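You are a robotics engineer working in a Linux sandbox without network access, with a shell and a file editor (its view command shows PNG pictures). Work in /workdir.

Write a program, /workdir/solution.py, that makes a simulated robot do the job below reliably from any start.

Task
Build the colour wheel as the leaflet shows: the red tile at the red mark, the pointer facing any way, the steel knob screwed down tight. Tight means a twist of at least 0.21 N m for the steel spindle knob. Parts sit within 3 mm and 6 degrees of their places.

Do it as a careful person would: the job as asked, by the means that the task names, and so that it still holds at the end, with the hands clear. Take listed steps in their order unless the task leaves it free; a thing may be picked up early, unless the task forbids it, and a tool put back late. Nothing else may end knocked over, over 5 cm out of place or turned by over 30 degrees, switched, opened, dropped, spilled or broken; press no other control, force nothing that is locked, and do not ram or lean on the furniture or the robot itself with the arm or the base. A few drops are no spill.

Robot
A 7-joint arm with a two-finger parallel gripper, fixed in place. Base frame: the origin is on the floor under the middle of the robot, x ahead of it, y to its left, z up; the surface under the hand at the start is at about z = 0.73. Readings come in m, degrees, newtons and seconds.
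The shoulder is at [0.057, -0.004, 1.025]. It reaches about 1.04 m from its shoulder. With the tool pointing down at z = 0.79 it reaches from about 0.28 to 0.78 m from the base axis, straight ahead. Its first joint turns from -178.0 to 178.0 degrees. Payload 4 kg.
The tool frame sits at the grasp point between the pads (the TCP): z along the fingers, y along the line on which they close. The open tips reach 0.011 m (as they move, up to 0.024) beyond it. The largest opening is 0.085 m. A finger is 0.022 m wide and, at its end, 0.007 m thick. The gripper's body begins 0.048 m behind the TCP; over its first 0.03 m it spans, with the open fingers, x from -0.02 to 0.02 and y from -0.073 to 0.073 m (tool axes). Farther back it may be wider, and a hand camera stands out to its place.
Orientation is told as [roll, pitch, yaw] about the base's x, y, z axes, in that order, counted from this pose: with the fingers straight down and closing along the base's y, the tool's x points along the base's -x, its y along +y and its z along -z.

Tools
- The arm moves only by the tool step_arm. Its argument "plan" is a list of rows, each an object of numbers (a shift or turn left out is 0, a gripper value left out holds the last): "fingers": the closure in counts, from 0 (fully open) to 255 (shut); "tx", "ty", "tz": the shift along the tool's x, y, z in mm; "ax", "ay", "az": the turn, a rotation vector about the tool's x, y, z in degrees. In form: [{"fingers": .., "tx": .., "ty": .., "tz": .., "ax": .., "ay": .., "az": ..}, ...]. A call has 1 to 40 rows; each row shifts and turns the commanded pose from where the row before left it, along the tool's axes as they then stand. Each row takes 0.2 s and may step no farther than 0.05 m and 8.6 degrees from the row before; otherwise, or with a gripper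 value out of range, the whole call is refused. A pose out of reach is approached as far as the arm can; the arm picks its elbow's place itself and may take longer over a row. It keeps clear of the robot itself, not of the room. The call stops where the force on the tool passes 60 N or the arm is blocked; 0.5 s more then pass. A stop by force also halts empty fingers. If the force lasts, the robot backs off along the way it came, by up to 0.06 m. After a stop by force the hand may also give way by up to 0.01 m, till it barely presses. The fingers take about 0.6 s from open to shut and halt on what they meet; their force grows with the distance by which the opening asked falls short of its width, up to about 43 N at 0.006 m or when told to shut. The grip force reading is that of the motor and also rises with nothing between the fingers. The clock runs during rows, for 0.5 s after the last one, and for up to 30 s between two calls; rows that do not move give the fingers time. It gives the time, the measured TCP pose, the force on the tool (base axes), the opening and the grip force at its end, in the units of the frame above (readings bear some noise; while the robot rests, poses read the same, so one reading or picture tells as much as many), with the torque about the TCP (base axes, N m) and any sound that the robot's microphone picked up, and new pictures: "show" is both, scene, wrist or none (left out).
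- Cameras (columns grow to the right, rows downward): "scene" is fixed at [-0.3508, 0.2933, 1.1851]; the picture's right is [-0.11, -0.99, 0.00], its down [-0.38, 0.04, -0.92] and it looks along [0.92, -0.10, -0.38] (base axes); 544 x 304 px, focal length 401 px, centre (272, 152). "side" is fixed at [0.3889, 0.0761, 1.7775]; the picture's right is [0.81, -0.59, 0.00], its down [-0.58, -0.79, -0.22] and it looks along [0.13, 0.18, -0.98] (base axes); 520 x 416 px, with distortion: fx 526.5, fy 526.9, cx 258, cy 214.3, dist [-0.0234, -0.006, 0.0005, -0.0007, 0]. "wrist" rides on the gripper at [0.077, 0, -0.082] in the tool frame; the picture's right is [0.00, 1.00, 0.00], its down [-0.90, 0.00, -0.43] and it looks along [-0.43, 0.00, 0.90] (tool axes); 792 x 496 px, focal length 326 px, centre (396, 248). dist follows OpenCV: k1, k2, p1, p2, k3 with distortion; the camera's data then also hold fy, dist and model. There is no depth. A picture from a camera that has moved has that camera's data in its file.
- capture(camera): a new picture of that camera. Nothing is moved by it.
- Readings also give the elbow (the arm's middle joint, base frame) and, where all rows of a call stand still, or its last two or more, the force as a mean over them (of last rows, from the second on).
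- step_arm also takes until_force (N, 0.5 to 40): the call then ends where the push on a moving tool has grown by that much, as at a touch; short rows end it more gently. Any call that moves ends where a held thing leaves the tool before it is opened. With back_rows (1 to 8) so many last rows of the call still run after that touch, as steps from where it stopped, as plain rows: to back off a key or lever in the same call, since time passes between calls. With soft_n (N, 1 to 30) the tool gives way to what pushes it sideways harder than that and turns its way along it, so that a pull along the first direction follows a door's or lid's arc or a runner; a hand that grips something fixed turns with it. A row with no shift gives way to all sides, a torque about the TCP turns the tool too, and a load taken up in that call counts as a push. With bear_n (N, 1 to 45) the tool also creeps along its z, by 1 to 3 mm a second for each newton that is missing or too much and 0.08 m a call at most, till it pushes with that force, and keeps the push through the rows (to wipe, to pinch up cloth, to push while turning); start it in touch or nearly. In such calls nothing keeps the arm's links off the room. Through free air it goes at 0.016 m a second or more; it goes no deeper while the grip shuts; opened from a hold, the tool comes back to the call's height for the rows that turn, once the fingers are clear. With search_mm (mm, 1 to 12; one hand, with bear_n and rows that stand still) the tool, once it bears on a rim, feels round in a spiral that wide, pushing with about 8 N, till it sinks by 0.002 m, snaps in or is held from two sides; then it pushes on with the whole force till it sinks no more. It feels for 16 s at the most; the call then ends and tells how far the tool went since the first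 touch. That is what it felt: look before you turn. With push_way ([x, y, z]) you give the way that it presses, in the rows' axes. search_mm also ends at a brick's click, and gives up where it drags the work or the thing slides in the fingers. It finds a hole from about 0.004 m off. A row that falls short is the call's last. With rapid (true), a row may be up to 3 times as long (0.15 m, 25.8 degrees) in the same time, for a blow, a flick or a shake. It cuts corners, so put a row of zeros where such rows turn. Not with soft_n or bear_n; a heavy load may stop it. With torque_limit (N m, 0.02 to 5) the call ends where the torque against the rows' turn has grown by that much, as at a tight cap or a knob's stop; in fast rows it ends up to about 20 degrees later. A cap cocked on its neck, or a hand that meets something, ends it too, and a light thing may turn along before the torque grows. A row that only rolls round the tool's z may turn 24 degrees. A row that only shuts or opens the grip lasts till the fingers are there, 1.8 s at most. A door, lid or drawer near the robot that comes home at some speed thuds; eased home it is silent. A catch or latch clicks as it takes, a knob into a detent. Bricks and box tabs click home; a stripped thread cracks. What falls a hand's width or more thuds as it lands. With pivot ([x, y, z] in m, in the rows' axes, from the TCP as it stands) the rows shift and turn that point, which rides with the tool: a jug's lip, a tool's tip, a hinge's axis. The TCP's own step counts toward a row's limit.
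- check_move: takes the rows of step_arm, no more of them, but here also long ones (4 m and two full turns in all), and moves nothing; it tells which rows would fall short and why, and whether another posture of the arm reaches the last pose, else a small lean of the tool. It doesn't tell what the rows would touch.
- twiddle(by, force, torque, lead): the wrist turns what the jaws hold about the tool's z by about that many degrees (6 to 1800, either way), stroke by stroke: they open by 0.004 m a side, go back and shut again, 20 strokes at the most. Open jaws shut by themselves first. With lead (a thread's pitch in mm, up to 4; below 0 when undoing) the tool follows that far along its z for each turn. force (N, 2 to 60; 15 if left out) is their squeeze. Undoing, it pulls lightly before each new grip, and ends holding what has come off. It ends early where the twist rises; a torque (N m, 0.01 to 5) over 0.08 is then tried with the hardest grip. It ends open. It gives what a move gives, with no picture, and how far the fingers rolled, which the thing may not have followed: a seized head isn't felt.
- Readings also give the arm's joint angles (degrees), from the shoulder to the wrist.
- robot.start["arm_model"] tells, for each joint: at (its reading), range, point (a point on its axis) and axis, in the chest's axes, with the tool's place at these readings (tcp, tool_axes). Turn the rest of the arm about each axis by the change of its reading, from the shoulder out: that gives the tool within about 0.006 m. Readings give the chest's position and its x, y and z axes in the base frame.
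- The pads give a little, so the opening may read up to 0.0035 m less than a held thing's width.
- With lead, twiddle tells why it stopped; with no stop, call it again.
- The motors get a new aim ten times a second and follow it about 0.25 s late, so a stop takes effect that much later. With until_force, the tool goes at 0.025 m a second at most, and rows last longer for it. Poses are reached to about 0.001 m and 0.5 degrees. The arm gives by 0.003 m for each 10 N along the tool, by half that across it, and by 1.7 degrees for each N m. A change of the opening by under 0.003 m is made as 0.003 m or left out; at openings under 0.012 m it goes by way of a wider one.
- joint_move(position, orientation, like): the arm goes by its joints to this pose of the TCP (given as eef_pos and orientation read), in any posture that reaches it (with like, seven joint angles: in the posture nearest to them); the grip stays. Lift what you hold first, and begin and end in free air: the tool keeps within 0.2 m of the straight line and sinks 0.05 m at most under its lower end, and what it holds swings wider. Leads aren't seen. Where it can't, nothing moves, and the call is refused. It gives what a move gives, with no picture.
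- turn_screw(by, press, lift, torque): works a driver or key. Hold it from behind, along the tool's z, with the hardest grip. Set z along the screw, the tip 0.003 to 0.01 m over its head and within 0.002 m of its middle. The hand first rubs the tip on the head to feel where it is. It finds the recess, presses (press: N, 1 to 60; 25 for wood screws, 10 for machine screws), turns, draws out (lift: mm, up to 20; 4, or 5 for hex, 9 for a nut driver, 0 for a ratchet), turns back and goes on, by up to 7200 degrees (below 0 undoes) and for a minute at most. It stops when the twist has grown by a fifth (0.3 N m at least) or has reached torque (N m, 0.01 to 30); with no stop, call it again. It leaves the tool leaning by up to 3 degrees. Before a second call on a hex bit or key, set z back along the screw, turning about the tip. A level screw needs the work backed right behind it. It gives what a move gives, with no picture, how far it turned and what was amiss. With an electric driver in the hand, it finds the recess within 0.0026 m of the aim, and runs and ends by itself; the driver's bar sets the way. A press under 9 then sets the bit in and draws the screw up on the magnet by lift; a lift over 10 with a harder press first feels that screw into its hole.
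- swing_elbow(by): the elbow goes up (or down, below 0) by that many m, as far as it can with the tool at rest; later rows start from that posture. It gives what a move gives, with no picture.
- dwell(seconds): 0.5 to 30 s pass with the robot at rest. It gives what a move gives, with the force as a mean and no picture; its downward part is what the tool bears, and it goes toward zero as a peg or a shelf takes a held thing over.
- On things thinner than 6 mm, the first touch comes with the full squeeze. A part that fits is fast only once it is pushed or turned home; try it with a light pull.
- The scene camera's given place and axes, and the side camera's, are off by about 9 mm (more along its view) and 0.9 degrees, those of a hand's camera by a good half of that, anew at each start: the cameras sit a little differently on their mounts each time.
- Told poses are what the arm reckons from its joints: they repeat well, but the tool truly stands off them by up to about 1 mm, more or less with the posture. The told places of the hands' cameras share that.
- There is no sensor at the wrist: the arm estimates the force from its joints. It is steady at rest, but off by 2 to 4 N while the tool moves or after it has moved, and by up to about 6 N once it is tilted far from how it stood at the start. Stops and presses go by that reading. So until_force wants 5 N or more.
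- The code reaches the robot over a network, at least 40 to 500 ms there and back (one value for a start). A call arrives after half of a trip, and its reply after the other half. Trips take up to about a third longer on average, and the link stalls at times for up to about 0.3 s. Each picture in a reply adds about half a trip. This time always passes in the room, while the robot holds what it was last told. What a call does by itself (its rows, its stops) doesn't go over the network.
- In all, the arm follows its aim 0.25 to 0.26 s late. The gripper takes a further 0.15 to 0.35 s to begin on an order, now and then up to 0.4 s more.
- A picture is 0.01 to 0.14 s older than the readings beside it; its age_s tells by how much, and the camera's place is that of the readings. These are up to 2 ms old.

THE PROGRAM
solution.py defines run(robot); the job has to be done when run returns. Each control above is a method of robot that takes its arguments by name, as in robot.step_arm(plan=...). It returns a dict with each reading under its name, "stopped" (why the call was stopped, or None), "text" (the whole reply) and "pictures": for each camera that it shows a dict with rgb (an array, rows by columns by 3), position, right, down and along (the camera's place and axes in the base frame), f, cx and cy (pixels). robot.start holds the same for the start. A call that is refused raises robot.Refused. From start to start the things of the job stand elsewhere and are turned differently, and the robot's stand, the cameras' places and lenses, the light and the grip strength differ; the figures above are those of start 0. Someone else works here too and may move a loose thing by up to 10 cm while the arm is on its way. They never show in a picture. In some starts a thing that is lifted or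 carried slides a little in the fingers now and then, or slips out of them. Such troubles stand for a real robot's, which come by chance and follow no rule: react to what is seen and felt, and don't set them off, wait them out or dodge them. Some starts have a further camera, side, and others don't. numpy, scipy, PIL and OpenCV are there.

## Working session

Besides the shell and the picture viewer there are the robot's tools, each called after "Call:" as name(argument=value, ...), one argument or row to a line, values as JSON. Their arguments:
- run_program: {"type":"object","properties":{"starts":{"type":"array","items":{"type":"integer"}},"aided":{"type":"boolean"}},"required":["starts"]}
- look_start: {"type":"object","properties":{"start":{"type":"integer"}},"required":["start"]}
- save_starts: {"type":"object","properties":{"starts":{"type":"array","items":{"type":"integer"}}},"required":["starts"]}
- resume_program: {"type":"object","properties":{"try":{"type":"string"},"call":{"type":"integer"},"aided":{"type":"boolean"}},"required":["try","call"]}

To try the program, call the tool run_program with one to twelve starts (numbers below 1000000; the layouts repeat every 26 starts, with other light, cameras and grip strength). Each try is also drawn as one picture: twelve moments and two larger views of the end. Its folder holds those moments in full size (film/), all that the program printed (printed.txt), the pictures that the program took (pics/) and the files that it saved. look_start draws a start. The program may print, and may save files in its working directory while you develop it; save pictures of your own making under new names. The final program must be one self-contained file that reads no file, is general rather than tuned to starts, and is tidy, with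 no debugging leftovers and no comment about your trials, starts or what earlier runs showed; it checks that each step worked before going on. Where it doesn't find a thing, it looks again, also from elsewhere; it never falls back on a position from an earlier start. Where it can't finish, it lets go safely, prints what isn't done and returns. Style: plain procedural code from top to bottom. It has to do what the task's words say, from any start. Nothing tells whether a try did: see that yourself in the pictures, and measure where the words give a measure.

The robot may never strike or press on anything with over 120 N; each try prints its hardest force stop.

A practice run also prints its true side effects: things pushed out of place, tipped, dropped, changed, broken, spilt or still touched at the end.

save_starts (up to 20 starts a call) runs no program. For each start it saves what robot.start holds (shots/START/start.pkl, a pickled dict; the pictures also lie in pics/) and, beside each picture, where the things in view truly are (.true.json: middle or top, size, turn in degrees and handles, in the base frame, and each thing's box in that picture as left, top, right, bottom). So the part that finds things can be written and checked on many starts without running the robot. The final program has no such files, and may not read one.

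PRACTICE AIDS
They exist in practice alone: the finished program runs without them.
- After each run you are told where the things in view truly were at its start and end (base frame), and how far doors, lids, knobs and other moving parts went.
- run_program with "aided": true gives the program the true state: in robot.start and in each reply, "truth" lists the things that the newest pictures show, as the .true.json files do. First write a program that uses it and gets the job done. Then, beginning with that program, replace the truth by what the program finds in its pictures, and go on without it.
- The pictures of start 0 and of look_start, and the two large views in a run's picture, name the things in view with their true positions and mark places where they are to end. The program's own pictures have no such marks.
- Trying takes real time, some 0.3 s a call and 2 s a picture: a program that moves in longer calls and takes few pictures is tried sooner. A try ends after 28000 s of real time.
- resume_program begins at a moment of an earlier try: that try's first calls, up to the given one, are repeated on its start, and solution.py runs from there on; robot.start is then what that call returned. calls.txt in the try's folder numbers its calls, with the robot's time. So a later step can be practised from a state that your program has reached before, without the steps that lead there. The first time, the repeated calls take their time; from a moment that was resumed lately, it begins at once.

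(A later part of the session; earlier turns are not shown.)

```bash
cd /workdir && cat src/a_shapes.py src/b_vision.py
```

```text
"""Builds the colour wheel: eight tiles, three tone discs, spacer, pointer and knob.

Everything is found with the hand camera. Poses are 4 x 4 matrices in the base frame,
lengths are in metres and angles in degrees. `job` holds what is known so far.
"""
import cv2
import numpy as np
from scipy.optimize import linear_sum_assignment
from scipy.spatial.transform import Rotation

X, Y, UP = np.eye(3)
FINGERS_DOWN = np.diag([-1.0, 1.0, -1.0])

# The leaflet's order. Seen from above, the tiles follow clockwise from the red mark.
TILES = ['red', 'orange', 'yellow', 'green', 'teal', 'blue', 'purple', 'pink']
STACK = ['black', 'grey', 'white', 'spacer', 'pointer', 'knob']

# Red, green and blue of each surface in even light, where the board's tan is the reference.
COLOURS = {
    'red': (0.87, 0.26, 0.22), 'orange': (0.96, 0.55, 0.23), 'yellow': (0.98, 0.9, 0.33),
    'green': (0.35, 0.69, 0.25), 'teal': (0.17, 0.64, 0.6), 'blue': (0.24, 0.35, 0.72),
    'purple': (0.46, 0.28, 0.62), 'pink': (0.95, 0.46, 0.7), 'black': (0.3, 0.3, 0.29),
    'grey': (0.57, 0.57, 0.55), 'white': (0.99, 1.0, 0.95), 'spacer': (0.44, 0.33, 0.08),
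    'pointer': (0.59, 0.43, 0.31), 'knob': (0.69, 0.68, 0.65),
    'table': (0.43, 0.54, 0.61), 'board': (0.645, 0.58, 0.422)}
# How much the light on a surface varies (as a logarithm), and how much glare it tends to show.
SHEEN = dict.fromkeys(COLOURS, (0.3, 0.06)) | {
    'spacer': (1.2, 0.02), 'knob': (0.7, 0.03), 'table': (0.25, 0.03), 'board': (0.22, 0.015)}

TABLE_HEIGHT = 0.73
SPINDLE_LENGTH = 0.0785
PEG_LENGTH = 0.015
FULL_OPENING = 0.0853
ARM_SPAN = 0.726
STAND_OFF = 0.045
THREAD_PITCH = 1.25
THREAD_TRAVEL = 0.0076
FULL_TWIST, LEAST_TWIST = 0.3, 0.24


# ---------------------------------------------------------------- poses

def turn(axis, degrees):
    return Rotation.from_rotvec(np.radians(degrees) * np.asarray(axis, float)).as_matrix()


def frame(axes=np.eye(3), place=(0, 0, 0)):
    pose = np.eye(4)
    pose[:3, :3], pose[:3, 3] = axes, place
    return pose


def shift(by):
    return frame(place=by)


def about(point, axis, degrees):
    axes = turn(axis, degrees)
    return frame(axes, point - axes @ point)


def inverse(pose):
    return frame(pose[:3, :3].T, -pose[:3, :3].T @ pose[:3, 3])


def moved(pose, points):
    return points @ pose[:3, :3].T + pose[:3, 3]


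def nudged(pose, step):
    return frame(Rotation.from_rotvec(step[3:]).as_matrix() @ pose[:3, :3], pose[:3, 3] + step[:3])


def pose_gap(a, b):
    """The shift and the rotation vector (radians) that take pose a to pose b."""
    return np.r_[b[:3, 3] - a[:3, 3], Rotation.from_matrix(b[:3, :3] @ a[:3, :3].T).as_rotvec()]


def distance(a, b):
    return np.linalg.norm(a[:3, 3] - b[:3, 3])


def unit(vector):
    return vector / (np.linalg.norm(vector, axis=-1, keepdims=True) + 1e-12)


def angle(a, b):
    return np.degrees(np.arccos(np.clip(a @ b, -1, 1)))


def tilt(pose):
    return min(angle(pose[:3, 2], UP), angle(pose[:3, 2], -UP))


def tool_of(reading):
    axes = Rotation.from_euler('xyz', reading['orientation'], degrees=True).as_matrix()
    return frame(axes @ FINGERS_DOWN, reading['eef_pos'])


# ---------------------------------------------------------------- shapes of the kit and the hand

def ring(radius, count=48, centre=(0, 0)):
    a = np.arange(count) * 2 * np.pi / count
    return centre + radius * np.c_[np.cos(a), np.sin(a)]


def rectangle(x, y):
    return np.array([[x, -y], [x, y], [-x, y], [-x, -y]])


def at_height(outline, z):
    return np.c_[outline, np.full(len(outline), z)]


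def inset(outline, by):
    after = unit(np.roll(outline, -1, 0) - outline)[:, ::-1] * [-1, 1]
    before = np.roll(after, 1, 0)
    return outline + by * (after + before) / (1 + (after * before).sum(1))[:, None]


def along_loop(loop, count):
    """Evenly spread points on a closed line, and the line's direction at each."""
    step = np.roll(loop, -1, 0) - loop
    ends = np.cumsum(np.linalg.norm(step, axis=1))
    run = (np.arange(count) + 0.5) * ends[-1] / count
    k = np.searchsorted(ends, run)
    way = unit(step[k])
    return loop[k] + step[k] - way * (ends[k] - run)[:, None], way


def prism(outline, height, bevel, marks=(), count=64, foot=0, foot_marks=None):
    """A flat convex body about its middle, whose lowest stretch may be a narrower foot.

    Marks are holes or print, each an outline and its depth; both faces have them unless there is a foot.
    """
    top, edge = height / 2, along_loop(outline, count)[0]
    face, crease, shoulder = (at_height(inset(outline, bevel * k), top - bevel * (1 - k)) for k in (1, 0.5, 0))
    corners = np.vstack([face, shoulder])
    return dict(outline=outline, height=height, bevel=bevel, count=count, foot=foot,
                radius=np.linalg.norm(outline, axis=1).max(),
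                corners=np.vstack([corners, corners * [1, 1, -1] + UP * foot, at_height(outline * 0.53, -top)]),
                skin=np.vstack([at_height(edge, top), at_height(edge, -top), at_height(edge[::2] * 0.55, top)]),
                rims=[along_loop(loop, count) for loop in (face, crease, shoulder)],
                marks=[[along_loop(at_height(mark, top - depth), 18) for mark, depth in side]
                       for side in (marks, foot_marks or marks)])


def tile_outline():
    arc = np.radians(np.linspace(-22.2, 22.2, 9))
    outer = 0.09 * np.c_[-np.sin(arc), np.cos(arc)]
    return np.vstack([[[-0.0185, 0.046], [0.0185, 0.046]], outer]) - [0, 0.068]


PEGS = [(-0.013, 0), (0.013, 0)]
BOARD = prism(rectangle(0.1697, 0.2897), 0.009, 0.0005, count=200)
BASE = prism(ring(0.1021, 96), 0.0155, 0.0018, count=160,
             marks=[(np.array([[0.0823, 0], [0.0996, -0.0126], [0.0996, 0.0126]]), 0)])
BASE_ON_BOARD = shift([0.03, 0, 0.0125])
POINTER_REST = prism(rectangle(0.019, 0.0035), 0.007, 0, count=24)
REST_PLACES = [(-0.128, -0.038, 0.008), (-0.128, 0.038, 0.008)]
PAD_PLACE = np.array([0.0111, 0.04685, -0.00935])
PAD_STRIP = prism(rectangle(0.00258, 0.01697), 0.0001, 0, count=48)
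TILE = prism(tile_outline(), 0.016, 0.0004, [(ring(0.0034, 24, peg), 0) for peg in PEGS], count=80)
BORE = [(ring(0.0055), 0), (ring(0.0045), 0.001)]
SHAPES = dict.fromkeys(TILES, TILE) | {
    'black': prism(ring(0.028), 0.012, 0.0009, BORE),
    'grey': prism(ring(0.022), 0.012, 0.0009, BORE),
    'white': prism(ring(0.016), 0.012, 0.0009, BORE),
    'spacer': prism(ring(0.008), 0.016, 0.0008, BORE),
    'pointer': prism(np.array([[0.066, 0], [0.048, 0.0095], [-0.048, 0.0095], [-0.066, 0],
                               [-0.048, -0.0095], [0.048, -0.0095]]),
                     0.009, 0.0004, [(ring(0.0046), 0)], count=100),
    'knob': prism(ring(0.015, 12), 0.016, 0.0009, [(ring(0.0045), 0)],
                  foot=0.006, foot_marks=[(ring(0.008), 0), (ring(0.0058), 0)])}

CAMERA = frame(turn(Y, -25.4) @ turn(UP, 90), [0.077, 0, -0.082])

# Boxes (low corner, high corner) in the tool frame: body, camera, bracket and plug.
WRIST_BOXES = np.array([[(-0.042, -0.045, -0.33), (0.042, 0.045, -0.07)],
                        [(0.04, -0.025, -0.13), (0.105, 0.025, -0.07)],
                        [(0, -0.05, -0.19), (0.095, 0.05, -0.125)],
                        [(-0.06, -0.025, -0.14), (0, 0.025, -0.085)]])


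def tip_reach(width):
    """How far the fingertips stand beyond the TCP: they swing forward as they shut."""
    return np.sqrt(0.0572 ** 2 - (width / 2 - 0.0054) ** 2) - 0.0325


def finger_boxes(width):
    tip, half = tip_reach(width), width / 2
    knee = half + 0.032
    one = np.array([[(-0.011, half, tip - 0.038), (0.011, half + 0.0075, tip)],
                    [(-0.009, half, tip - 0.05), (0.009, half + 0.015, tip - 0.01)],
                    [(-0.0195, half - 0.002, tip - 0.075), (0.0195, half + 0.018, tip - 0.043)],
                    [(-0.0135, half, tip - 0.06), (0.0135, knee + 0.002, tip - 0.044)],
                    [(-0.0135, half, tip - 0.076), (0.0135, 0.6 * knee + 0.028, tip - 0.06)],
                    [(-0.02, 0, -0.078), (0.02, 0.04, -0.048)],
                    [(-0.02, 0, -0.1), (0.02, 0.073, tip - 0.078)]])
    return np.vstack([one, np.sort(one * [1, -1, 1], axis=1)])


def hand_boxes(width):
    return np.vstack([finger_boxes(width), WRIST_BOXES])


def box_around(name, pose):
    corners = moved(pose, SHAPES[name]['corners'])
    return np.array([[corners.min(0), corners.max(0)]])


def box_corners(boxes):
    choice = np.indices((2, 2, 2)).reshape(3, 8).T
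    return np.where(choice, boxes[:, 1:], boxes[:, :1])


def seat(base, name):
    """The pose that a part is to have on the base."""
    top = base @ shift(UP * BASE['height'] / 2)
    if name in TILES:
        return top @ frame(turn(UP, -90 - 45 * TILES.index(name))) @ shift([0, 0.068, TILE['height'] / 2])
    under = sum(SHAPES[other]['height'] for other in STACK[:STACK.index(name)])
    return top @ shift(UP * (under + SHAPES[name]['height'] / 2))



def first_seat(base, name):
    """Where a part comes to rest when it is put on: the knob has yet to go down its thread."""
    return shift(UP * THREAD_TRAVEL * (name == 'knob')) @ seat(base, name)


# ---------------------------------------------------------------- fitting shapes to pictures

def view_of(reading, mounting):
    picture, tool = reading['pictures']['wrist'], tool_of(reading)
    return dict(image=cv2.GaussianBlur(picture['rgb'].astype(np.float32), (0, 0), 0.7),
                tool=tool, camera=tool @ mounting, f=picture['f'],
                centre=np.array([picture['cx'], picture['cy']]) - 0.5,
                boxes=finger_boxes(reading['width']))


def project(view, points):
    local = moved(inverse(view['camera']), points)
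    return view['centre'] + view['f'] * local[..., :2] / np.maximum(local[..., 2:], 1e-3)


def sample(image, pixels):
    pixels = pixels.astype(np.float32).reshape(len(pixels), -1, 2)
    return cv2.remap(image, pixels[..., 0], pixels[..., 1], cv2.INTER_LINEAR,
                     borderMode=cv2.BORDER_REPLICATE)


def in_sight(view, points, margin=0.0015):
    """Which points fall inside the picture without being hidden by the hand."""
    back = inverse(view['tool'])
    eye = moved(back, view['camera'][:3, 3])
    rays = moved(back, points) - eye + 1e-9
    a = (view['boxes'][:, None, 0] - margin - eye) / rays
    b = (view['boxes'][:, None, 1] + margin - eye) / rays
    enter, leave = np.minimum(a, b).max(-1), np.maximum(a, b).min(-1)
    pixels = project(view, points)
    inside = (pixels > 3).all(1) & (pixels < np.array(view['image'].shape[1::-1]) - 4).all(1)
    return inside & ~((enter < leave) & (enter < 1)).any(0)


def shape_edges(view, shape, pose):
    """Points and directions on the edges a view shows. Kind: 0 outline, 1 crease, 2 mark."""
    eye = moved(inverse(pose), view['camera'][:3, 3])
    pixels = project(view, moved(pose, shape['corners'])).astype(np.float32)
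    hull = cv2.convexHull(pixels, returnPoints=False).ravel()
    pieces = [(*along_loop(shape['corners'][hull], shape['count']), 0)]
    if abs(eye[2]) > shape['height'] / 2 + 0.2 * np.linalg.norm(eye):
        near, scale = np.array([1, 1, np.sign(eye[2])]), view['f'] / np.linalg.norm(eye)
        face, crease, shoulder = shape['rims']
        facing = np.cross(unit(eye - crease[0]), crease[1])[:, 2]
        side = facing * shape['height'] * scale > 3
        wide = (facing + abs(unit(eye)[2])) * shape['bevel'] * scale > 1.3
        pieces += [(at[seen] * near + UP * shape['foot'] * (eye[2] < 0), way[seen], 1)
                   for (at, way), seen in ((face, wide), (crease, side & ~wide), (shoulder, side & wide))]
        pieces += [(at * near, way, 2) for at, way in shape['marks'][int(eye[2] < 0)]]
    at, way = (np.vstack([piece[k] for piece in pieces]) for k in (0, 1))
    kind = np.concatenate([np.full(len(piece[0]), piece[2]) for piece in pieces])
    return moved(pose, at), way @ pose[:3, :3].T, kind


def edge_offsets(view, pixels, normals, reach):
    """How far along each normal the picture has an edge (in pixels), and how strong it is."""
    steps = np.arange(-reach - 1.5, reach + 1.6, 0.5)
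    profile = sample(view['image'], pixels[:, None] + steps[:, None] * normals[:, None])
    change = profile[:, 2:] - profile[:, :-2]
    slope = np.maximum(0, -change.sum(2)) if view.get('lighter_inside') else np.linalg.norm(change, axis=2)
    left, middle, right, steps = slope[:, :-2], slope[:, 1:-1], slope[:, 2:], steps[2:-2]
    peaks = middle * (middle >= left) * (middle >= right)
    k = (np.sqrt(peaks) * np.exp(-0.7 * (steps / reach) ** 2)).argmax(1)
    left, middle, right, peaks = (a[np.arange(len(k)), k] for a in (left, middle, right, peaks))
    fine = 0.25 * (right - left) / np.maximum(2 * middle - left - right, 1e-6)
    return steps[k] + np.clip(fine, -0.25, 0.25), peaks


def edge_terms(view, shape, pose, reach):
    """The mismatch of a shape's edges with one picture, as weighted least-squares terms."""
    points, way, kind = shape_edges(view, shape, pose)
    seen = in_sight(view, points)
    if seen.sum() < 8:
        return None
    points, way, kind = points[seen], way[seen], kind[seen]
    pixels = project(view, points)
    normals = unit(project(view, points + 1e-4 * way) - pixels)[:, ::-1] * [1, -1]
    offset, strength = edge_offsets(view, pixels, normals, reach)
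    weight = np.clip(strength / 12, 0, 1) ** 2 / (1 + (offset / (0.3 * reach)) ** 2) ** 2
    weight *= np.where(kind == 1, 0.4, 1) / max(1, reach / 2) ** 2
    local = moved(inverse(view['camera']), points)
    slope = np.c_[normals, -(normals * local[:, :2]).sum(1) / local[:, 2]] * view['f'] / local[:, 2:]
    return dict(points=points, slope=slope @ view['camera'][:3, :3].T, offset=offset, weight=weight,
                support=np.clip(strength / 10, 0, 1) / (1 + (offset / 0.9) ** 2),
                kind=kind, share=seen.mean())


def edge_support(view, shape, pose):
    terms = edge_terms(view, shape, pose, 2)
    return terms['support'].mean() if terms else 0


def slopes_about(terms, point):
    return np.c_[terms['slope'], np.cross(terms['points'] - point, terms['slope'])]


def fit(views, shape, pose, reaches, slack):
    """Moves a shape onto the pictures' edges. Slack is the first pose's doubt (m, radians)."""
    first, stiffness = pose, 1 / np.square(slack)
    for reach in reaches:
        matrix, pull = np.diag(stiffness), stiffness * pose_gap(pose, first)
        for terms in filter(None, (edge_terms(view, shape, pose, reach) for view in views)):
            slopes = slopes_about(terms, pose[:3, 3])
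            matrix = matrix + slopes.T @ (slopes * terms['weight'][:, None])
            pull = pull + slopes.T @ (terms['weight'] * terms['offset'])
        pose = nudged(pose, np.linalg.solve(matrix, pull))
    return pose


def pad_terms(views, reach):
    """The mismatch of the light strips on the open fingers' sides, which all views show alike."""
    blend = dict(views[-1], image=np.mean([view['image'] for view in views], 0),
                 boxes=np.empty((0, 2, 3)), lighter_inside=True)
    strips = [blend['tool'] @ frame(np.c_[Y, UP, X], PAD_PLACE * [1, side, 1]) for side in (-1, 1)]
    found = filter(None, (edge_terms(blend, PAD_STRIP, strip, reach) for strip in strips))
    return [dict(terms, weight=100 * terms['weight']) for terms in found]


def calibrate(job, views, reaches, with_pads):
    """Fits the camera's true mounting together with the level poses of the base and the board."""
    stiffness = 1 / np.square([0.004] * 3 + [0.006] * 3 + [0.01, 0.01, 0.01, 0.05] * 2)
    for reach in reaches:
        matrix, pull = np.diag(stiffness), np.zeros(14)
        pull[:6] = stiffness[:6] * pose_gap(np.eye(4), inverse(job['mounting']) @ CAMERA)
        groups = []
        for view in views:
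            view['camera'] = view['tool'] @ job['mounting']
            groups += [(edge_terms(view, BASE, job['base'], reach), view['camera'], 6, job['base']),
                       (edge_terms(view, BOARD, job['board'], reach), view['camera'], 10, job['board'])]
        if with_pads:
            groups += [(terms, views[-1]['camera'], None, None) for terms in pad_terms(views, reach)]
        for terms, camera, column, pose in groups:
            if terms:
                slopes = np.zeros((len(terms['offset']), 14))
                slopes[:, :6] = -slopes_about(terms, camera[:3, 3]) @ np.kron(np.eye(2), camera[:3, :3])
                if column:
                    slopes[:, column:column + 4] = slopes_about(terms, pose[:3, 3])[:, [0, 1, 2, 5]]
                matrix += slopes.T @ (slopes * terms['weight'][:, None])
                pull += slopes.T @ (terms['weight'] * terms['offset'])
        step = np.linalg.solve(matrix, pull)
        job['mounting'] = job['mounting'] @ nudged(np.eye(4), step[:6])
        for body, (x, y, z, yaw) in zip(('base', 'board'), step[6:].reshape(2, 4)):
            job[body] = nudged(job[body], np.array([x, y, z, 0, 0, yaw]))
    for view in views:
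        view['camera'] = view['tool'] @ job['mounting']


# ---------------------------------------------------------------- finding things in pictures

def flattened(view, image, plane, size, cell):
    """A picture as it falls on a plane: columns run along the plane's x, rows along its y."""
    lens = np.array([[view['f'], 0, view['centre'][0]], [0, view['f'], view['centre'][1]], [0, 0, 1]])
    grid = np.array([[cell, 0, -cell * size[0] / 2], [0, cell, -cell * size[1] / 2], [0, 0, 1]])
    warp = lens @ (inverse(view['camera']) @ plane)[:3, [0, 1, 3]] @ grid
    flat = cv2.warpPerspective(image, warp, size, flags=cv2.INTER_LINEAR | cv2.WARP_INVERSE_MAP)
    depth = warp[2, 0] * np.arange(size[0]) + warp[2, 1] * np.arange(size[1])[:, None] + warp[2, 2]
    return flat * np.float32(depth > 0.02)[..., None]


def peaks(score, count, least, apart):
    """The best few cells of a score map, each as (column, row)."""
    score, found = score.copy(), []
    while len(found) < count and score.max() > least:
        row, column = np.unravel_index(score.argmax(), score.shape)
        found.append((int(column), int(row)))
        cv2.circle(score, found[-1], apart, -1, -1)
    return found


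def grey_on_tan(view, plate):
    """Whether a plate's rim is, most of the way round, as much cooler than its surround as the base's is."""
    rings = [moved(plate, at_height(ring(radius), side * BASE['height'] / 2))
             for radius, side in ((0.096, 1), (0.125, -1))]
    rim, around = (sample(view['image'], project(view, points))[:, 0] for points in rings)
    warmer = np.log((around + 1) / (rim + 1)) @ [1, 0, -1]
    seen = in_sight(view, rings[0]) & in_sight(view, rings[1])
    return (seen & (abs(warmer - 0.4) < 0.2)).sum() > max(10, 0.55 * seen.sum())


def spot_plate(view):
    """The place of a round plate of the base's size and colour, as a level pose, or None."""
    cell, size, plate = 0.003, (360, 360), dict(BASE, marks=[[], []])
    plane = shift(np.r_[view['tool'][:2, 3], TABLE_HEIGHT + 0.02])
    flat = cv2.GaussianBlur(flattened(view, view['image'], plane, size, cell), (0, 0), 1)
    change = (cv2.Sobel(flat, -1, 1, 0) + 1j * cv2.Sobel(flat, -1, 0, 1)) / 8
    edges = (change ** 2).sum(2) / ((abs(change) ** 2).sum(2) + 25)
    spokes = (np.arange(-40, 41) + 1j * np.arange(-40, 41)[:, None]) * cell
    hoop = (abs(abs(spokes) - BASE['radius']) < 0.005) * np.exp(2j * np.angle(spokes))
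    hoop /= abs(hoop).sum()
    votes = sum(cv2.filter2D(np.float32(part(edges)), -1, part(hoop)) for part in (np.real, np.imag))
    for found in peaks(votes, 6, 0.2, 10):
        pose = plane @ shift(np.r_[(np.array(found) - size[0] / 2) * cell, -0.003])
        pose = fit([view], plate, pose, [8, 6, 4, 3, 2], [0.01] * 3 + [1e-4] * 3)
        terms = edge_terms(view, plate, pose, 2)
        if terms and terms['share'] > 0.45 and terms['support'].mean() > (0.35 if grey_on_tan(view, pose) else 0.62):
            return pose
    return None


def turned_to_mark(view, plate):
    """A plate's pose turned so that its x points at the red mark, or None if that doesn't show."""
    circle = moved(plate, at_height(ring(0.096, 180), BASE['height'] / 2))
    red, green, blue = sample(view['image'], project(view, circle))[:, 0].T
    redness = (red - np.maximum(green, blue) - abs(green - blue)).clip(0) * in_sight(view, circle)
    redness = sum(np.roll(redness, k) for k in range(-2, 3)) / 5
    return plate @ frame(turn(UP, 2 * redness.argmax())) if redness.max() > 25 else None


def balance(job, view):
    """Adds a view's exposure, judged by the board's tan, and the pixels that the hand leaves free."""
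    spots = board_spots(job, 0.02, 0.01)
    spots = spots[in_sight(view, spots)]
    if len(spots) > 40:
        job['gain'] = np.median(sample(view['image'], project(view, spots))[:, 0], 0) / COLOURS['board']
    codes, index = np.unique(np.int32(view['image'] / 4) @ [4096, 64, 1], return_inverse=True)
    view['tones'] = np.c_[codes // 4096, codes // 64 % 64, codes % 64] * 4 + 2
    view['gain'], view['index'] = job['gain'], index.reshape(view['image'].shape[:2])
    view['board'], view['table'] = (oddness(view, name, view['tones']) for name in ('board', 'table'))
    view['free'] = np.ones(view['image'].shape[:2], np.float32)
    for corners in box_corners(view['boxes'] + [[-0.002], [0.002]]):
        pixels = project(view, moved(view['tool'], corners)).astype(np.int32)
        cv2.fillConvexPoly(view['free'], cv2.convexHull(pixels), 0)


def board_spots(job, spacing, margin):
    """A grid of points on the board's top, clear of its edges and of the base."""
    x, y = (np.arange(margin - half, half - margin, spacing) for half in BOARD['outline'].max(0))
    spots = moved(job['board'], at_height(np.dstack(np.meshgrid(x, y)).reshape(-1, 2), BOARD['height'] / 2))
    return spots[np.linalg.norm(spots - job['base'][:3, 3], axis=1) > BASE['radius'] + margin]


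def oddness(view, name, colours):
    """How unlikely colours are for a surface in this view, given shade, glare and overexposure."""
    spread, glare = SHEEN[name]
    shade, gloss = (a.reshape(-1, 1) for a in np.meshgrid(np.linspace(-3.6, 2.1, 20), np.arange(-1, 7) * 0.7))
    light = np.power(COLOURS[name], 2.2) * np.exp(spread * shade)
    looks = np.minimum(np.maximum(light + glare * gloss, light / 2) ** (1 / 2.2) * view['gain'], 255)
    colours, looks = np.float32(colours / 7), np.float32(looks / 7)
    rarity = np.float32((looks ** 2).sum(1) + (shade ** 2 + abs(gloss)).ravel())
    return (rarity - 2 * colours @ looks.T).min(-1) + (colours ** 2).sum(-1)


def colour_mask(view, name):
    """From 0 to 1 for each pixel: how much more it looks like the part than like board or table."""
    bare = np.minimum(view['board'], view['table']).clip(max=14)
    return (1 / (1 + np.exp((oddness(view, name, view['tones']) - bare).clip(max=60) / 3)))[view['index']]


def colour_share(views, masks, plane, size, cell):
    """For each cell of a plane, the share of the views that show the colour there."""
    total = sum(flattened(view, mask, plane, size, cell) for view, mask in zip(views, masks))
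    return total[..., 0] / np.maximum(total[..., 1], 1)


def stencil(shape, yaw, cell):
    """A filter that answers to a patch of the shape's outline standing out from its surround."""
    reach = int(shape['radius'] / cell) + 6
    inside = np.zeros((2 * reach + 1, 2 * reach + 1), np.uint8)
    corners = shape['outline'] @ turn(UP, yaw)[:2, :2].T / cell + reach
    cv2.fillConvexPoly(inside, np.int32(corners * 16), 1, shift=4)
    around = cv2.dilate(inside, np.ones((3, 3)), iterations=3) - inside
    return np.float32(inside / inside.sum() - around / around.sum())


def patches(job, views, name, centre, half):
    """Level poses around a place at which the views agree on the part's colour and outline."""
    shape, cell = SHAPES[name], 0.002
    plane = frame(job['board'][:3, :3], np.r_[centre[:2], job['board'][2, 3]])
    size = (int(2 * half[0] / cell), int(2 * half[1] / cell))
    yaws = range(0, 360, 15) if name in TILES else range(0, 180, 10) if name == 'pointer' else [0]
    face = 0 if name == 'spacer' else shape['height'] / 2
    best, source = np.full(size[::-1], -1, np.float32), np.zeros((size[1], size[0], 2))
    masks = [np.dstack([colour_mask(view, name) * view['free'], view['free']]) for view in views]
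    for level in np.array([-0.003, 0.0045, 0.0115, 0.02, 0.036]) + shape['height'] / 2:
        share = colour_share(views, masks, plane @ shift(UP * (level + face)), size, cell)
        for yaw in yaws:
            match = cv2.filter2D(share, -1, stencil(shape, yaw, cell), borderType=cv2.BORDER_CONSTANT)
            source[match > best] = level, yaw
            best = np.maximum(best, match)
    spots = (np.indices(size[::-1])[::-1].transpose(1, 2, 0) - np.array(size) / 2) * cell
    outside = abs(spots + (inverse(job['board']) @ plane)[:2, 3]) - BOARD['outline'].max(0)
    best *= np.clip(1.2 - outside.max(2) / 0.15, 0.4, 1)
    return [plane @ frame(turn(UP, source[row, column, 1]), np.r_[spots[row, column], source[row, column, 0]])
            for column, row in peaks(best, 6, 0.07, 10)]


def face_colour(view, name, pose):
    """The colour of the face that a part shows and how mottled it is, or None if it is out of sight."""
    shape, eye = SHAPES[name], unit(moved(inverse(pose), view['camera'][:3, 3]))
    face = 0 if name == 'spacer' else np.clip(2.5 * eye[2], -1, 1) * shape['height'] / 2
    spots = at_height(along_loop(shape['outline'] * 0.72, 24)[0], max(face, shape['foot'] - shape['height'] / 2))
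    spots = spots[in_sight(view, moved(pose, spots))]
    if len(spots) < 6:
        return None
    colours, ramps = sample(view['image'], project(view, moved(pose, spots)))[:, 0], at_height(spots[:, :2], 1)
    colour = np.median(colours, 0)
    typical = np.argsort(np.linalg.norm(colours - colour, axis=1))[:len(spots) * 4 // 5]
    shading = ramps @ np.linalg.lstsq(ramps[typical], colours[typical], rcond=None)[0]
    return colour, np.median(np.linalg.norm(colours - shading, axis=1)) * (name != 'spacer')


def likeness(views, name, pose):
    """From 0 to 1: how well the pictures bear out the part's edges, holes and plain colour at a pose."""
    shape, scores, shares = SHAPES[name], [], []
    kin = [name] + [other for other in TILES if other != name and name in TILES]
    for view in views:
        own = fit([view], shape, pose, [2, 2], [0.0003] * 3 + [1e-4] * 3)
        terms, face = edge_terms(view, shape, own, 2), face_colour(view, name, own)
        if terms and face and terms['share'] > 0.3:
            edges, holes = terms['support'], terms['support'][terms['kind'] == 2]
            odd = [min(30, oddness(view, other, face[0])) for other in kin]
            scores.append([edges.mean(), holes.mean() if len(holes) else 0.8 * edges.mean(), face[1]] + odd)
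            shares.append(terms['share'])
    if len(scores) < np.clip(len(views), 1, 2):
        return 0.0
    edges, holes, mottle, *odd = np.average(scores, 0, shares)
    doubt = max(0, odd[0] - 6) / 40 + (odd[0] - min(odd)) / 15 + max(0, mottle - 9) / 35
    return (0.7 * edges + 0.3 * holes) * np.exp(-doubt)


def tipped(job, name, pose):
    """Starts for a fit: a pose, and the same leaning or hanging over the board's edge."""
    shape, middle, lean = SHAPES[name], pose[:3, 3], 18 if name in TILES + ['pointer'] else 32
    starts = [pose] + [about(middle, turn(UP, way) @ X, lean) @ pose for way in range(0, 360, 60)]
    for out in np.array([X, -X, Y, -Y]) @ job['board'][:3, :3].T:
        beyond = middle @ out - (moved(job['board'], BOARD['corners']) @ out).max()
        if -0.01 < beyond < shape['radius']:
            span = beyond + ((moved(pose, shape['corners']) - middle) @ out).max() - 0.003
            lean = np.degrees(np.arcsin(BOARD['height'] / max(span, 0.013)))
            start = about(middle, np.cross(UP, out), lean) @ pose
            sunk = job['board'][2, 3] - BOARD['height'] / 2 - moved(start, shape['corners'])[:, 2].min()
            starts += [shift(UP * sunk + out * aside) @ start for aside in (-0.003, 0.003)]
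    return starts


def upended(job, name, pose):
    """Starts for a fit in which the part stands on its rim or lies face down, as it may after a fall."""
    spins = (0, 68, 180, -68) if name in TILES else (15,) if name == 'knob' else (0,)
    heading = np.degrees(np.arctan2(pose[1, 0], pose[0, 0]))
    turns = [turn(UP, heading + yaw) @ turn(X, 90) @ turn(UP, spin)
             for spin in spins for yaw in range(0, 360 if name == 'knob' else 180, 30)]
    turns += [turn(X, 180)] * (name == 'knob')
    floor = floor_under(job, pose[None, :3, 3])[0]
    return [frame(axes, np.r_[pose[:2, 3], floor - (SHAPES[name]['corners'] @ axes[2]).min()]) for axes in turns]


def best_fit(views, name, starts, tipping=0.2):
    shape, slack = SHAPES[name], [0.004] * 3 + [tipping, tipping, 0.2]
    rough = [fit(views, shape, start, [10, 8, 6, 4, 3], slack) for start in starts]
    rough.sort(key=lambda pose: -likeness(views, name, pose))
    fine = [fit(views, shape, pose, [6, 5, 4, 3, 3, 2, 2], slack) for pose in rough[:3]]
    return max(fine, key=lambda pose: likeness(views, name, pose))


def clearest(views, name, pose):
    """Up to three views that show the part at this pose well, the nearest first."""
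    corners = moved(pose, SHAPES[name]['corners'])
    clear = [view for view in views if in_sight(view, corners).mean() > 0.7]
    return sorted(clear, key=lambda view: np.linalg.norm((view['camera'] - pose)[:3, 3] * [2, 2, 1]))[:3]
```

```bash
cd /workdir && cat src/c_motion.py src/d_find.py
```

```text
# ---------------------------------------------------------------- where the hand can go

def arm_of(start):
    model, chest = start['arm_model'], frame(np.array(start['chest axes']).T, start['chest position'])
    tool = chest @ frame(Rotation.from_matrix(np.array(model['tool_axes']).T).as_matrix(), model['tcp'])
    points = moved(chest, np.array(model['point']))
    return dict(at=np.array(model['at']), range=np.array(model['range']), tool=tool, points=points,
                axes=unit(np.array(model['axis'])) @ chest[:3, :3].T,
                shoulder=np.r_[points[0, :2], points[1, 2]], wrist=moved(inverse(tool), points[5]))


def forward(arm, joints):
    """The tool's pose at these joint angles, and a point on each joint's axis and its direction."""
    pose, points, axes = np.eye(4), [], []
    for point, axis, degrees in zip(arm['points'], arm['axes'], joints - arm['at']):
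        points.append(moved(pose, point))
        axes.append(pose[:3, :3] @ axis)
        pose = pose @ about(point, axis, degrees)
    return pose @ arm['tool'], np.array(points), np.array(axes)


def bearing(arm, point):
    x, y = point[:2] - arm['shoulder'][:2]
    return np.degrees(np.arctan2(y, x))


def overreach(arm, pose):
    """The shift by which a pose lies beyond the stretched arm."""
    out = moved(pose, arm['wrist']) - arm['shoulder']
    return unit(out) * max(0, np.linalg.norm(out) - ARM_SPAN)


def posture(arm, pose):
    """Joint angles for a pose, with the elbow up and clear of the joints' limits, or None."""
    if overreach(arm, pose).any():
        return None
    joints = np.array([bearing(arm, moved(pose, arm['wrist'])), 50, 0, 60, 0, 70, 0])
    x, y = (forward(arm, joints)[0][:3, :3].T @ pose[:3, 0])[:2]
    joints[6], free = -np.degrees(np.arctan2(y, x)), [0, 1, 3, 4, 5, 6]
    for _ in range(30):
        reached, points, axes = forward(arm, joints)
        gap = pose_gap(reached, pose) * np.repeat([1, 0.3], 3)
        if np.linalg.norm(gap) < 3e-4:
            joints = (joints + 180) % 360 - 180
            inside = (joints > arm['range'][:, 0] + 8) & (joints < arm['range'][:, 1] - 8)
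            return joints if inside.all() and joints[5] > 15 else None
        slopes = np.c_[np.cross(axes, reached[:3, 3] - points), 0.3 * axes][free]
        step = np.degrees(slopes @ np.linalg.solve(slopes.T @ slopes + 1e-5 * np.eye(6), gap))
        joints[free] += step * min(1, 20 / abs(step).max())
    return None


def floor_under(job, points):
    """The height of the table, the board or the base at each point."""
    heights = np.full(len(points), job['board'][2, 3] - BOARD['height'] / 2)
    on_board = (abs(moved(inverse(job['board']), points)[:, :2]) < BOARD['outline'].max(0)).all(1)
    on_base = np.linalg.norm(points[:, :2] - job['base'][:2, 3], axis=1) < BASE['radius']
    heights[on_board] += BOARD['height']
    heights[on_base] = job['base'][2, 3] + BASE['height'] / 2
    return heights


def obstacles(job, without=None):
    """Everything that stands up from the floor, as balls: rows of x, y, z and radius."""
    spindle = np.outer(BASE['height'] / 2 + np.linspace(0, SPINDLE_LENGTH - 0.003, 30), UP)
    pegs = at_height(PEGS, PEG_LENGTH - TILE['height'] / 2 - 0.003)
    groups = [(job['base'], spindle, 0.004), (job['base'], BASE['skin'], 0),
              (job['board'], BOARD['skin'], 0), (np.eye(4), job['clutter'], 0.008)]
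    groups += [(seat(job['base'], name), pegs, 0.003) for name in TILES]
    groups += [(job['board'] @ shift(place), POINTER_REST['skin'], 0.001) for place in REST_PLACES]
    groups += [(pose, SHAPES[name]['skin'], 0.001) for name, pose in job['parts'].items()
               if name not in (without, job['held'])]
    return np.vstack([np.c_[moved(pose, points), np.full(len(points), radius)]
                      for pose, points, radius in groups])


def clearance(job, balls, boxes, pose):
    """The least gap, up to 0.02, between boxes that ride on the tool and the floor or the balls."""
    corners = moved(pose, box_corners(boxes).reshape(-1, 3))
    gap = min(0.02, (corners[:, 2] - floor_under(job, corners)).min())
    local = moved(inverse(pose), balls[:, :3])
    near = ((local > boxes[:, 0].min(0) - 0.03) & (local < boxes[:, 1].max(0) + 0.03)).all(1)
    outside = np.maximum(boxes[:, None, 0] - local[near], local[near] - boxes[:, None, 1])
    return (np.linalg.norm(np.maximum(outside, 0), axis=2) - balls[near, 3]).min(initial=gap)


# ---------------------------------------------------------------- moving

def take_note(job, reading):
    """Keeps a reading. The aim is what the arm was last told, unless it has stayed far from that."""
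    job['reading'], job['tool'] = reading, tool_of(reading)
    gap = pose_gap(job['aim'], job['tool'])
    if np.linalg.norm(gap[3:]) > 0.025:
        log('  rebase', reading['stopped'], mm(gap), reading['ft_force'])  #DEV
        job['aim'] = job['tool']
    elif np.linalg.norm(gap[:3]) > 0.004:
        log('  rebase', reading['stopped'], mm(gap), reading['ft_force'], level=2)  #DEV
        job['aim'] = shift(gap[:3]) @ job['aim']
    if job['held'] and (reading['width'] < job['held_width'] / 2 or 'left the tool' in reading['text']):
        print('The', job['held'], 'part has slipped out of the fingers.')
        job['parts'][job['held']] = job['tool'] @ job['hold']
        job['held'] = None
    return reading['stopped']


def glide(job, goals, stride=0.035, **options):
    """Steps the tool through poses in straight lines. Returns why it was stopped, or None."""
    poses = [job['aim']]
    for goal in goals:
        first, gap = poses[-1], pose_gap(poses[-1], goal)
        count = 1 + int(max(np.linalg.norm(gap[:3]) / stride, np.linalg.norm(gap[3:]) / np.radians(8)))
        poses += [nudged(first, gap * (k + 1) / count) for k in range(count)]
    for start in range(0, len(poses) - 1, 40):
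        stretch = poses[start:start + 41]
        steps = [pose_gap(np.eye(4), inverse(a) @ b) for a, b in zip(stretch, stretch[1:])]
        plan = [dict(zip(('tx', 'ty', 'tz', 'ax', 'ay', 'az'), np.r_[1000 * step[:3], np.degrees(step[3:])].tolist()))
                for step in steps]
        reading = job['robot'].step_arm(plan=plan, **options)
        job['aim'] = stretch[-1]
        if reading['stopped']:
            way = [nudged(a, pose_gap(a, b) * k / 8) for a, b in zip(stretch, stretch[1:]) for k in range(9)]
            job['aim'] = min(way, key=lambda pose: distance(pose, tool_of(reading)))
        if take_note(job, reading) or distance(job['tool'], stretch[-1]) > 0.01:
            return reading['stopped'] or 'out of reach'
    return None


def settle(job, goal):
    """Goes to a pose and makes up for what the arm stays short of it."""
    glide(job, [goal], stride=0.004)
    for _ in range(2):
        log('  settle', mm(pose_gap(goal, job['tool'])), level=2)  #DEV
        if np.linalg.norm(pose_gap(job['tool'], goal)[:2]) < 0.0004:
            break
        job['aim'] = frame(job['aim'][:3, :3], job['tool'][:3, 3])
        glide(job, [goal] * 2)


def set_fingers(job, opening):
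    counts = int(np.clip(round(255 * (1 - opening / FULL_OPENING)), 0, 255))
    take_note(job, job['robot'].step_arm(plan=[{'fingers': counts}, {}, {}]))


def picture(job):
    take_note(job, job['robot'].step_arm(plan=[{}], show='wrist'))
    return view_of(job['reading'], job['mounting'])


def jump(job, goal):
    """Goes to a pose by the joints, which also puts the elbow up. Tells whether it got there."""
    robot, joints = job['robot'], posture(job['arm'], goal)
    if joints is None:
        return False
    orientation = Rotation.from_matrix(goal[:3, :3] @ FINGERS_DOWN).as_euler('xyz', degrees=True)
    try:
        reading = robot.joint_move(position=goal[:3, 3].tolist(), orientation=orientation.tolist(),
                                   like=joints.tolist())
    except robot.Refused:
        return False
    job['aim'] = goal
    return not take_note(job, reading)


def at_level(arm, pose, level):
    """A pose brought to that height, and drawn in as far as it lies beyond the stretched arm."""
    pose = shift(UP * (level - pose[2, 3])) @ pose
    return shift(-overreach(arm, pose)) @ pose


def route(job, goal, margin):
    """Poses that lead to a goal over what is in the way. A load stays as low as the margin allows."""
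    arm, start, balls = job['arm'], job['aim'], obstacles(job)
    boxes = hand_boxes(job['reading']['width'])
    if job['held']:
        boxes = np.vstack([boxes, box_around(job['held'], job['hold'])])
    first, last = np.array(job['reading']['joint angles']), posture(arm, goal)
    count = 2 + int(max(distance(start, goal) / 0.03, abs(last - first).max() / 7))
    line = [start] + [frame(forward(arm, first + share * (last - first))[0][:3, :3],
                            start[:3, 3] + share * (goal - start)[:3, 3])
                      for share in np.arange(1, count) / count] + [goal]
    levels = np.array([pose[2, 3] for pose in line])
    if job['held']:
        levels[1:-1] = levels.min()
    for k, pose in enumerate(line):
        for level in levels[k] + np.arange(0, 0.3, 0.008):
            if clearance(job, balls, boxes, shift(-UP * margin) @ at_level(arm, pose, level)) > 0.015:
                break
        levels[k] = level
    apart = abs(np.subtract.outer(range(count + 1), range(count + 1)))
    levels = (levels - 0.028 * np.maximum(0, apart - 1)).max(1)
    log('  route level', np.int32(levels * 1000), 'joints', np.round(first), 'want', np.round(last), level=2)  #DEV
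    way = [at_level(arm, pose, level) for pose, level in zip(line, levels)]
    return way[:1] * 2 + way[1:] + way[-1:] * 2 + [goal]


def travel(job, goal):
    """Goes to a pose, by a higher way if it is held up. Tells whether it got there with its load."""
    load, margin = job['held'], 0
    for _ in range(6):
        if posture(job['arm'], goal) is None:
            break
        stopped = glide(job, route(job, goal, margin))
        if not stopped or job['held'] != load:
            return not stopped
        log('  travel stopped', stopped)  #DEV
        margin += 0.03 * (stopped != 'out of reach')
    return False


def look_pose(job, target, yaw, reach, slant):
    """A pose that shows the target from about that far, and that slant from the vertical.

    Yaw counts from the side that faces the robot; the wrist can't roll through 0.
    """
    arm, balls = job['arm'], obstacles(job)
    axes = turn(UP, bearing(arm, target) + yaw) @ turn(Y, 17 - slant) @ FINGERS_DOWN
    sideways = turn(UP, bearing(arm, target) - 90) @ X
    for extra in np.arange(0, 0.25, 0.03):
        pose = frame(axes, target - axes @ (CAMERA[:3, 3] + (reach + extra) * (turn(Y, -17) @ UP)))
        for lean in (0, 5, 10, -10, 15, 20, -20, 25, 30, 35, 40, 45, 50):
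            leaning = about(target, sideways, lean) @ pose
            joints = posture(arm, leaning)
            if joints is not None and joints[3] > 25:
                if clearance(job, balls, hand_boxes(FULL_OPENING), leaning) > 0.018:
                    return leaning
                break
    return None


def look(job, target, stances):
    """Views of a target, one for each stance (yaw, reach, slant) that the arm can take."""
    views = []
    for stance in stances:
        pose = look_pose(job, target, *stance)
        if pose is not None and travel(job, pose):
            if not job['held'] and job['reading']['width'] < FULL_OPENING - 0.003:
                set_fingers(job, FULL_OPENING)
            views.append(picture(job))
            balance(job, views[-1])
    return views


# ---------------------------------------------------------------- getting to know the scene

def spot_base(job, view):
    """The base's rough pose from a view and, if need be, from further ones. None if it isn't there."""
    plate = spot_plate(view)
    if plate is None:
        return None
    base = turned_to_mark(view, plate)
    for yaw in (-60, -300, -150):
        if base is None:
            for view in look(job, plate[:3, 3], [(yaw, 0.36, 5)]):
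                closer = spot_plate(view)
                base = None if closer is None else turned_to_mark(view, closer)
    return base


def calibrate_camera(job):
    """Looks at the base from all sides to learn its pose and how the camera sits on the hand."""
    views = []
    for stance in ((-45, 0.34, 15), (-135, 0.32, 25), (-225, 0.32, 25), (-315, 0.34, 15),
                   (-270, 0.22, 42), (-180, 0.22, 10), (-90, 0.22, 42)):
        views += look(job, job['base'][:3, 3], [stance])
        calibrate(job, views, [20, 14, 10, 7, 4, 3], with_pads=False)
    calibrate(job, views, [14, 12, 10, 8, 6, 4, 3, 2, 2], with_pads=bool(views))
    for view in views:
        balance(job, view)
    return views


def base_shows(job, views):
    """Whether the views bear out the base where it is known to stand."""
    fitted = [fit([view], BASE, job['base'], [4, 3, 2, 2], [0.001] * 3 + [0.002] * 3) for view in views]
    log(' base', [(round(edge_support(view, BASE, base), 2), round(1000 * distance(base, job['base']), 1)) for view, base in zip(views, fitted)], level=2)  #DEV
    return any(edge_support(view, BASE, base) > 0.42 and distance(base, job['base']) < 0.0015
               for view, base in zip(views, fitted))


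def find_base(job):
    """Sweeps the camera round from high up till it sees the base. Returns close views of it, or None."""
    arm, unknown = job['arm'], {key: job[key] for key in ('base', 'board', 'mounting', 'gain')}
    first = bearing(arm, job['tool'][:3, 3])
    for radius, yaw in ((0.58, -60), (0.58, -300), (0.42, -120)):
        for swing in (0, -30, 30, 60, 90, 0, -60, -90):
            place = arm['shoulder'] + turn(UP, first + swing) @ X * radius
            pose = frame(turn(UP, first + swing + yaw) @ turn(Y, 5) @ FINGERS_DOWN, place)
            base = spot_base(job, picture(job)) if jump(job, pose) or travel(job, pose) else None
            if base is not None:
                job['base'], job['board'] = base, base @ inverse(BASE_ON_BOARD)
                views = calibrate_camera(job)
                log(' calibrated', [np.round([edge_support(v, s, job[k]) for v in views], 2) for s, k in ((BASE, 'base'), (BOARD, 'board'))], level=2)  #DEV
                if sum(base_shows(job, [view]) for view in views) >= 4:
                    return views
                job.update(unknown)
    return None


def follow_base(job, views):
    """Makes sure that the base hasn't been moved, and finds it anew if it has."""
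    known = job['base']
    if base_shows(job, views):
        return
    views = look(job, known[:3, 3], [(-50, 0.32, 8), (-180, 0.32, 8), (-310, 0.32, 8)])
    if base_shows(job, views):
        return
    for view in views:
        base = spot_base(job, view)
        if base is not None:
            base[2, 3] = known[2, 3]
            job['base'] = fit(views, BASE, base, [10, 7, 4, 3, 2, 2], [0.005, 0.005, 1e-4, 1e-4, 1e-4, 0.1])
            job['parts'].update({name: seat(job['base'], name) for name in job['done']})
            log(' base moved', mm(pose_gap(known, job['base'])))  #DEV
            return


def sweep(job, places, yaws):
    """Wide views of places that are given on the board's plane."""
    return [view for x, y in places for view in
            look(job, moved(job['board'], np.array([x, y, 0])), [(yaw, 0.32, 22) for yaw in yaws])]


def map_clutter(job, views):
    """Notes what stands around the board: where the table is covered, up to a height that is seen free."""
    cell, size, board = 0.01, (90, 110), job['board']
    table = board @ shift(-UP * BOARD['height'] / 2)
    spots = (np.indices(size[::-1])[::-1].transpose(1, 2, 0) - np.array(size) / 2) * cell
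    masks = [np.dstack([cv2.erode((view['table'] < 8)[view['index']] * view['free'], np.ones((3, 3))), view['free']])
             for view in views]
    bare = colour_share(views, masks, table, size, cell) > 0.4
    bare = cv2.morphologyEx(np.uint8(bare), cv2.MORPH_OPEN, np.ones((2, 2)))
    bare |= (abs(spots) < BOARD['outline'].max(0) + 0.015).all(2)
    for name, pose in job['parts'].items():
        bare |= np.linalg.norm(spots - (inverse(board) @ pose)[:2, 3], axis=2) < SHAPES[name]['radius'] + 0.015
    pieces = cv2.connectedComponents(bare)[1]
    behind_front = spots[..., 0] > -BOARD['outline'][:, 0].max()
    table_cells = cv2.findNonZero(bare & (behind_front | (pieces == pieces[size[1] // 2, size[0] // 2])))
    table_top = cv2.fillConvexPoly(np.zeros_like(bare), cv2.convexHull(table_cells), 1)
    covered = cv2.morphologyEx(1 - bare, cv2.MORPH_OPEN, np.ones((5, 5))) & cv2.erode(table_top, np.ones((7, 7)))
    heights = np.where(covered, 0.04 + 1.75 * cell * cv2.distanceTransform(1 - bare, cv2.DIST_L2, 3), -1.0)
    heights, open_table, levels = heights.clip(max=0.27), cv2.erode(bare, np.ones((3, 3))), np.arange(0, 0.27, 0.012)
    for view in views:
        eye, plain = view['camera'][:3, 3], np.minimum(view['table'], view['board'])[view['index']]
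        drop = eye[2] - table[2, 3]
        for level in levels[1:]:
            standing = heights >= level
            if level < drop and standing.any():
                places = moved(table, at_height(spots[standing], level))
                behind = moved(inverse(table), eye + (places - eye) * drop / (drop - level))[:, :2]
                through = (sample(plain, project(view, places)) < 8) & (
                    sample(open_table, behind / cell + np.array(size) / 2) > 0)
                heights[standing] = np.where(through[:, 0] & in_sight(view, places), level - 0.001, heights[standing])
    inner = cv2.erode(heights, np.ones((3, 3))) - 0.012
    job['clutter'] = moved(table, np.vstack([at_height(spots[(heights >= level) & (inner < level)], level)
                                             for level in levels]))


def propped(job, name, pose):
    """Whether the board's edge, the base or another part is near enough to hold a part up."""
    balls = obstacles(dict(job, clutter=np.empty((0, 3))), name)
    low, high = box_around(name, np.eye(4))[0]
    local = moved(inverse(pose), balls[:, :3])
    return (np.linalg.norm(local - local.clip(low, high), axis=1) - balls[:, 3]).min() < 0.003


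def at_rest(job, views, name, pose):
    """A fitted pose with its likeness, set flat on the floor where the pictures allow that."""
    shape, score = SHAPES[name], likeness(views, name, pose)
    axis = pose[:3, 2] * np.sign(pose[2, 2] + 1e-9)
    flat = unit(axis * [1, 1, 0]) if tilt(pose) > 65 else UP
    corners = moved(pose, shape['corners'])
    sunk = corners[:, 2].min() < floor_under(job, corners).min() - 0.003
    options = [(score * (0.5 if sunk else 1 if propped(job, name, pose) else 0.7), 0, pose)]
    if angle(axis, flat) < 30:
        level = about(pose[:3, 3], unit(np.cross(axis, flat)), angle(axis, flat)) @ pose
        gap = moved(level, shape['corners'])[:, 2].min() - floor_under(job, level[None, :3, 3])[0]
        bonus = 0.1 if angle(axis, flat) < 6 else 0.04
        if abs(gap) < 0.008:
            landed = fit(views, shape, shift(-UP * gap) @ level, [6, 4, 3, 2, 2], [0.004] * 2 + [1e-4] * 3 + [0.2])
            options.append((likeness(views, name, landed), bonus, landed))
        if gap > 0.002 and propped(job, name, level):
            raised = fit(views, shape, level, [6, 4, 3, 2, 2], [0.004] * 3 + [1e-4, 1e-4, 0.2])
            options.append((likeness(views, name, raised), bonus / 2, raised))
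    score, _, pose = max(options, key=lambda option: option[0] + option[1])
    return score, pose


def sightings(job, views, name, centre, half):
    """Possible poses of a part around a place, as (likeness, pose), the best first."""
    guesses = [job['parts'][name]] if name in job['parts'] else []
    guesses += patches(job, views, name, centre, half) if views else []
    if len(job['done']) == (TILES + STACK).index(name):
        guesses.append(seat(job['base'], name))
    taken = [pose for other, pose in job['parts'].items() if other != name and other in TILES and name in TILES]
    found = []
    for guess in guesses:
        clear = clearest(views, name, guess)
        if len(clear) < 2:
            continue
        fits = (best_fit(clear, name, [shift(UP * up) @ guess for up in (0, -0.006, 0.006)], tipping=1e-4),
                best_fit(clear, name, tipped(job, name, guess)), best_fit(clear, name, upended(job, name, guess)))
        score, pose = max((at_rest(job, clear, name, pose) for pose in fits),
                          key=lambda each: each[0] - 0.05 * (tilt(each[1]) > 3 and name != 'spacer'))
        if all(distance(pose, other) > 0.008 for other in taken):
            found.append((score, pose))
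            if score > 0.72:
                break
    return sorted(found, key=lambda each: -each[0])


def name_tiles(job, views, name, moved_far):
    """Adds what the views show of a tile's colour, and shares out the colours among the loose tiles anew."""
    faces = [(view, face_colour(view, name, job['parts'][name])) for view in views]
    odd = np.sum([[min(30, oddness(view, other, face[0])) for other in TILES] for view, face in faces if face], 0)
    job['tints'][name] = odd if moved_far else odd + job['tints'][name]
    names = [other for other in TILES if other not in job['done']]
    tiles = [(job['parts'].pop(other), job['tints'][other]) for other in names if other in job['parts']]
    costs = [[tints[TILES.index(other)] for other in names] for _, tints in tiles]
    before = [n for n in names if any(t is job['tints'].get(n) for _, t in tiles)]  #DEV
    for tile, colour in zip(*linear_sum_assignment(costs)):
        if before[tile] != names[colour]: log(' renamed', before[tile], names[colour], np.round(costs[tile]))  #DEV
        job['parts'][names[colour]], job['tints'][names[colour]] = tiles[tile]


def identify(job, views, name, centre, half, least):
    """Notes the pose of a part if it is found around a place, and tells whether it was.

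    Where another part is known to lie, the place goes to the one that fits it better.
    """
    found = sightings(job, views, name, centre, half)
    for score, pose in found:
        clear = clearest(views, name, pose)
        rivals = [other for other, place in job['parts'].items() if other != name and distance(place, pose) < 0.008]
        if score > least and not any(
                other in job['done'] or likeness(clear, other, best_fit(clear, other, [job['parts'][other]])) > score
                for other in rivals):
            log(' seen', name, round(score, 2), versus(job, name, pose), rivals, level=1 if score < 0.55 or rivals else 2)  #DEV
            moved_far = name not in job['parts'] or distance(job['parts'][name], pose) > 0.008
            job['parts'] = {other: place for other, place in job['parts'].items() if other not in rivals}
            job['parts'][name] = pose
            if name in TILES:
                name_tiles(job, views, name, moved_far)
            return name in job['parts']
    log(' unseen', name, round(max([s for s, _ in found], default=0), 2))  #DEV
    return False


def survey(job, views, names):
    """Looks for parts all over the board and around it; twice, as one may lose its place to another."""
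    for name in names * 2:
        if name not in job['parts']:
            identify(job, views, name, job['board'][:3, 3], (0.36, 0.48), 0.3)


def check_neighbours(job, views, name):
    """Brings the poses of the parts near this one up to date."""
    centre = job['parts'][name]
    for other in [other for other in job['parts'] if other not in job['done'] + [name]]:
        pose = job['parts'].get(other, centre)
        clear = clearest(views, other, pose)
        if len(clear) >= 2 and 0 < distance(pose, centre) < 0.16:
            score, pose = at_rest(job, clear, other, best_fit(clear, other, [pose]))
            if score > 0.6:
                job['parts'][other] = pose
            else:
                identify(job, clear, other, pose[:3, 3], (0.15, 0.15), 0.5)


def stays(job, views, name):
    """Whether a part that was let go on its pegs or the spindle is seen at just the height it should have."""
    pose, shape, slack = job['parts'][name], SHAPES[name], [0.0007, 0.0007, 0.0004, 0.003, 0.003, 0.05]
    if len(views) < 2 or np.linalg.norm((pose - seat(job['base'], name))[:2, 3]) > 0.0002:
        return False
    scores = [np.mean([edge_support(view, shape, fit([view], shape, shift(UP * up) @ pose, [3, 2, 2], slack))
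                       for view in views]) for up in (0, -0.007, -0.0035, 0.0035, 0.007)]
    log(' stays', name, np.round(scores, 2), versus(job, name, pose), level=2 if scores[0] > max(0.5, max(scores[1:]) + 0.1) else 1)  #DEV
    return scores[0] > max(0.42, *scores[1:])


def locate(job, name):
    """Gets a part's pose from two close views, and searches when it is gone. Returns the views, or None."""
    for attempt in range(6):
        twist = 17 * attempt
        if name in job['parts']:
            centre = job['parts'][name][:3, 3]
            views = look(job, centre, [(-45 - twist, 0.19, 30), (-315 + twist, 0.19, 30)])
            if stays(job, views, name):
                return views
            if identify(job, views, name, centre, (0.16, 0.16), 0.52 - 0.035 * attempt):
                if np.linalg.norm(job['parts'][name][:3, 3] - centre) < 0.04:
                    check_neighbours(job, views, name)
                    return views
                continue
            job['parts'].pop(name, None)
            survey(job, look(job, centre, [(-290 + twist, 0.3, 15), (-70 - twist, 0.3, 15)]), [name])
        if name not in job['parts']:
            places = [(x, y) for x in (-0.12, 0.14) for y in (-0.27, 0, 0.27)]
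            survey(job, sweep(job, places, (-50 - twist, -140 - twist)), [name])
    return None
```

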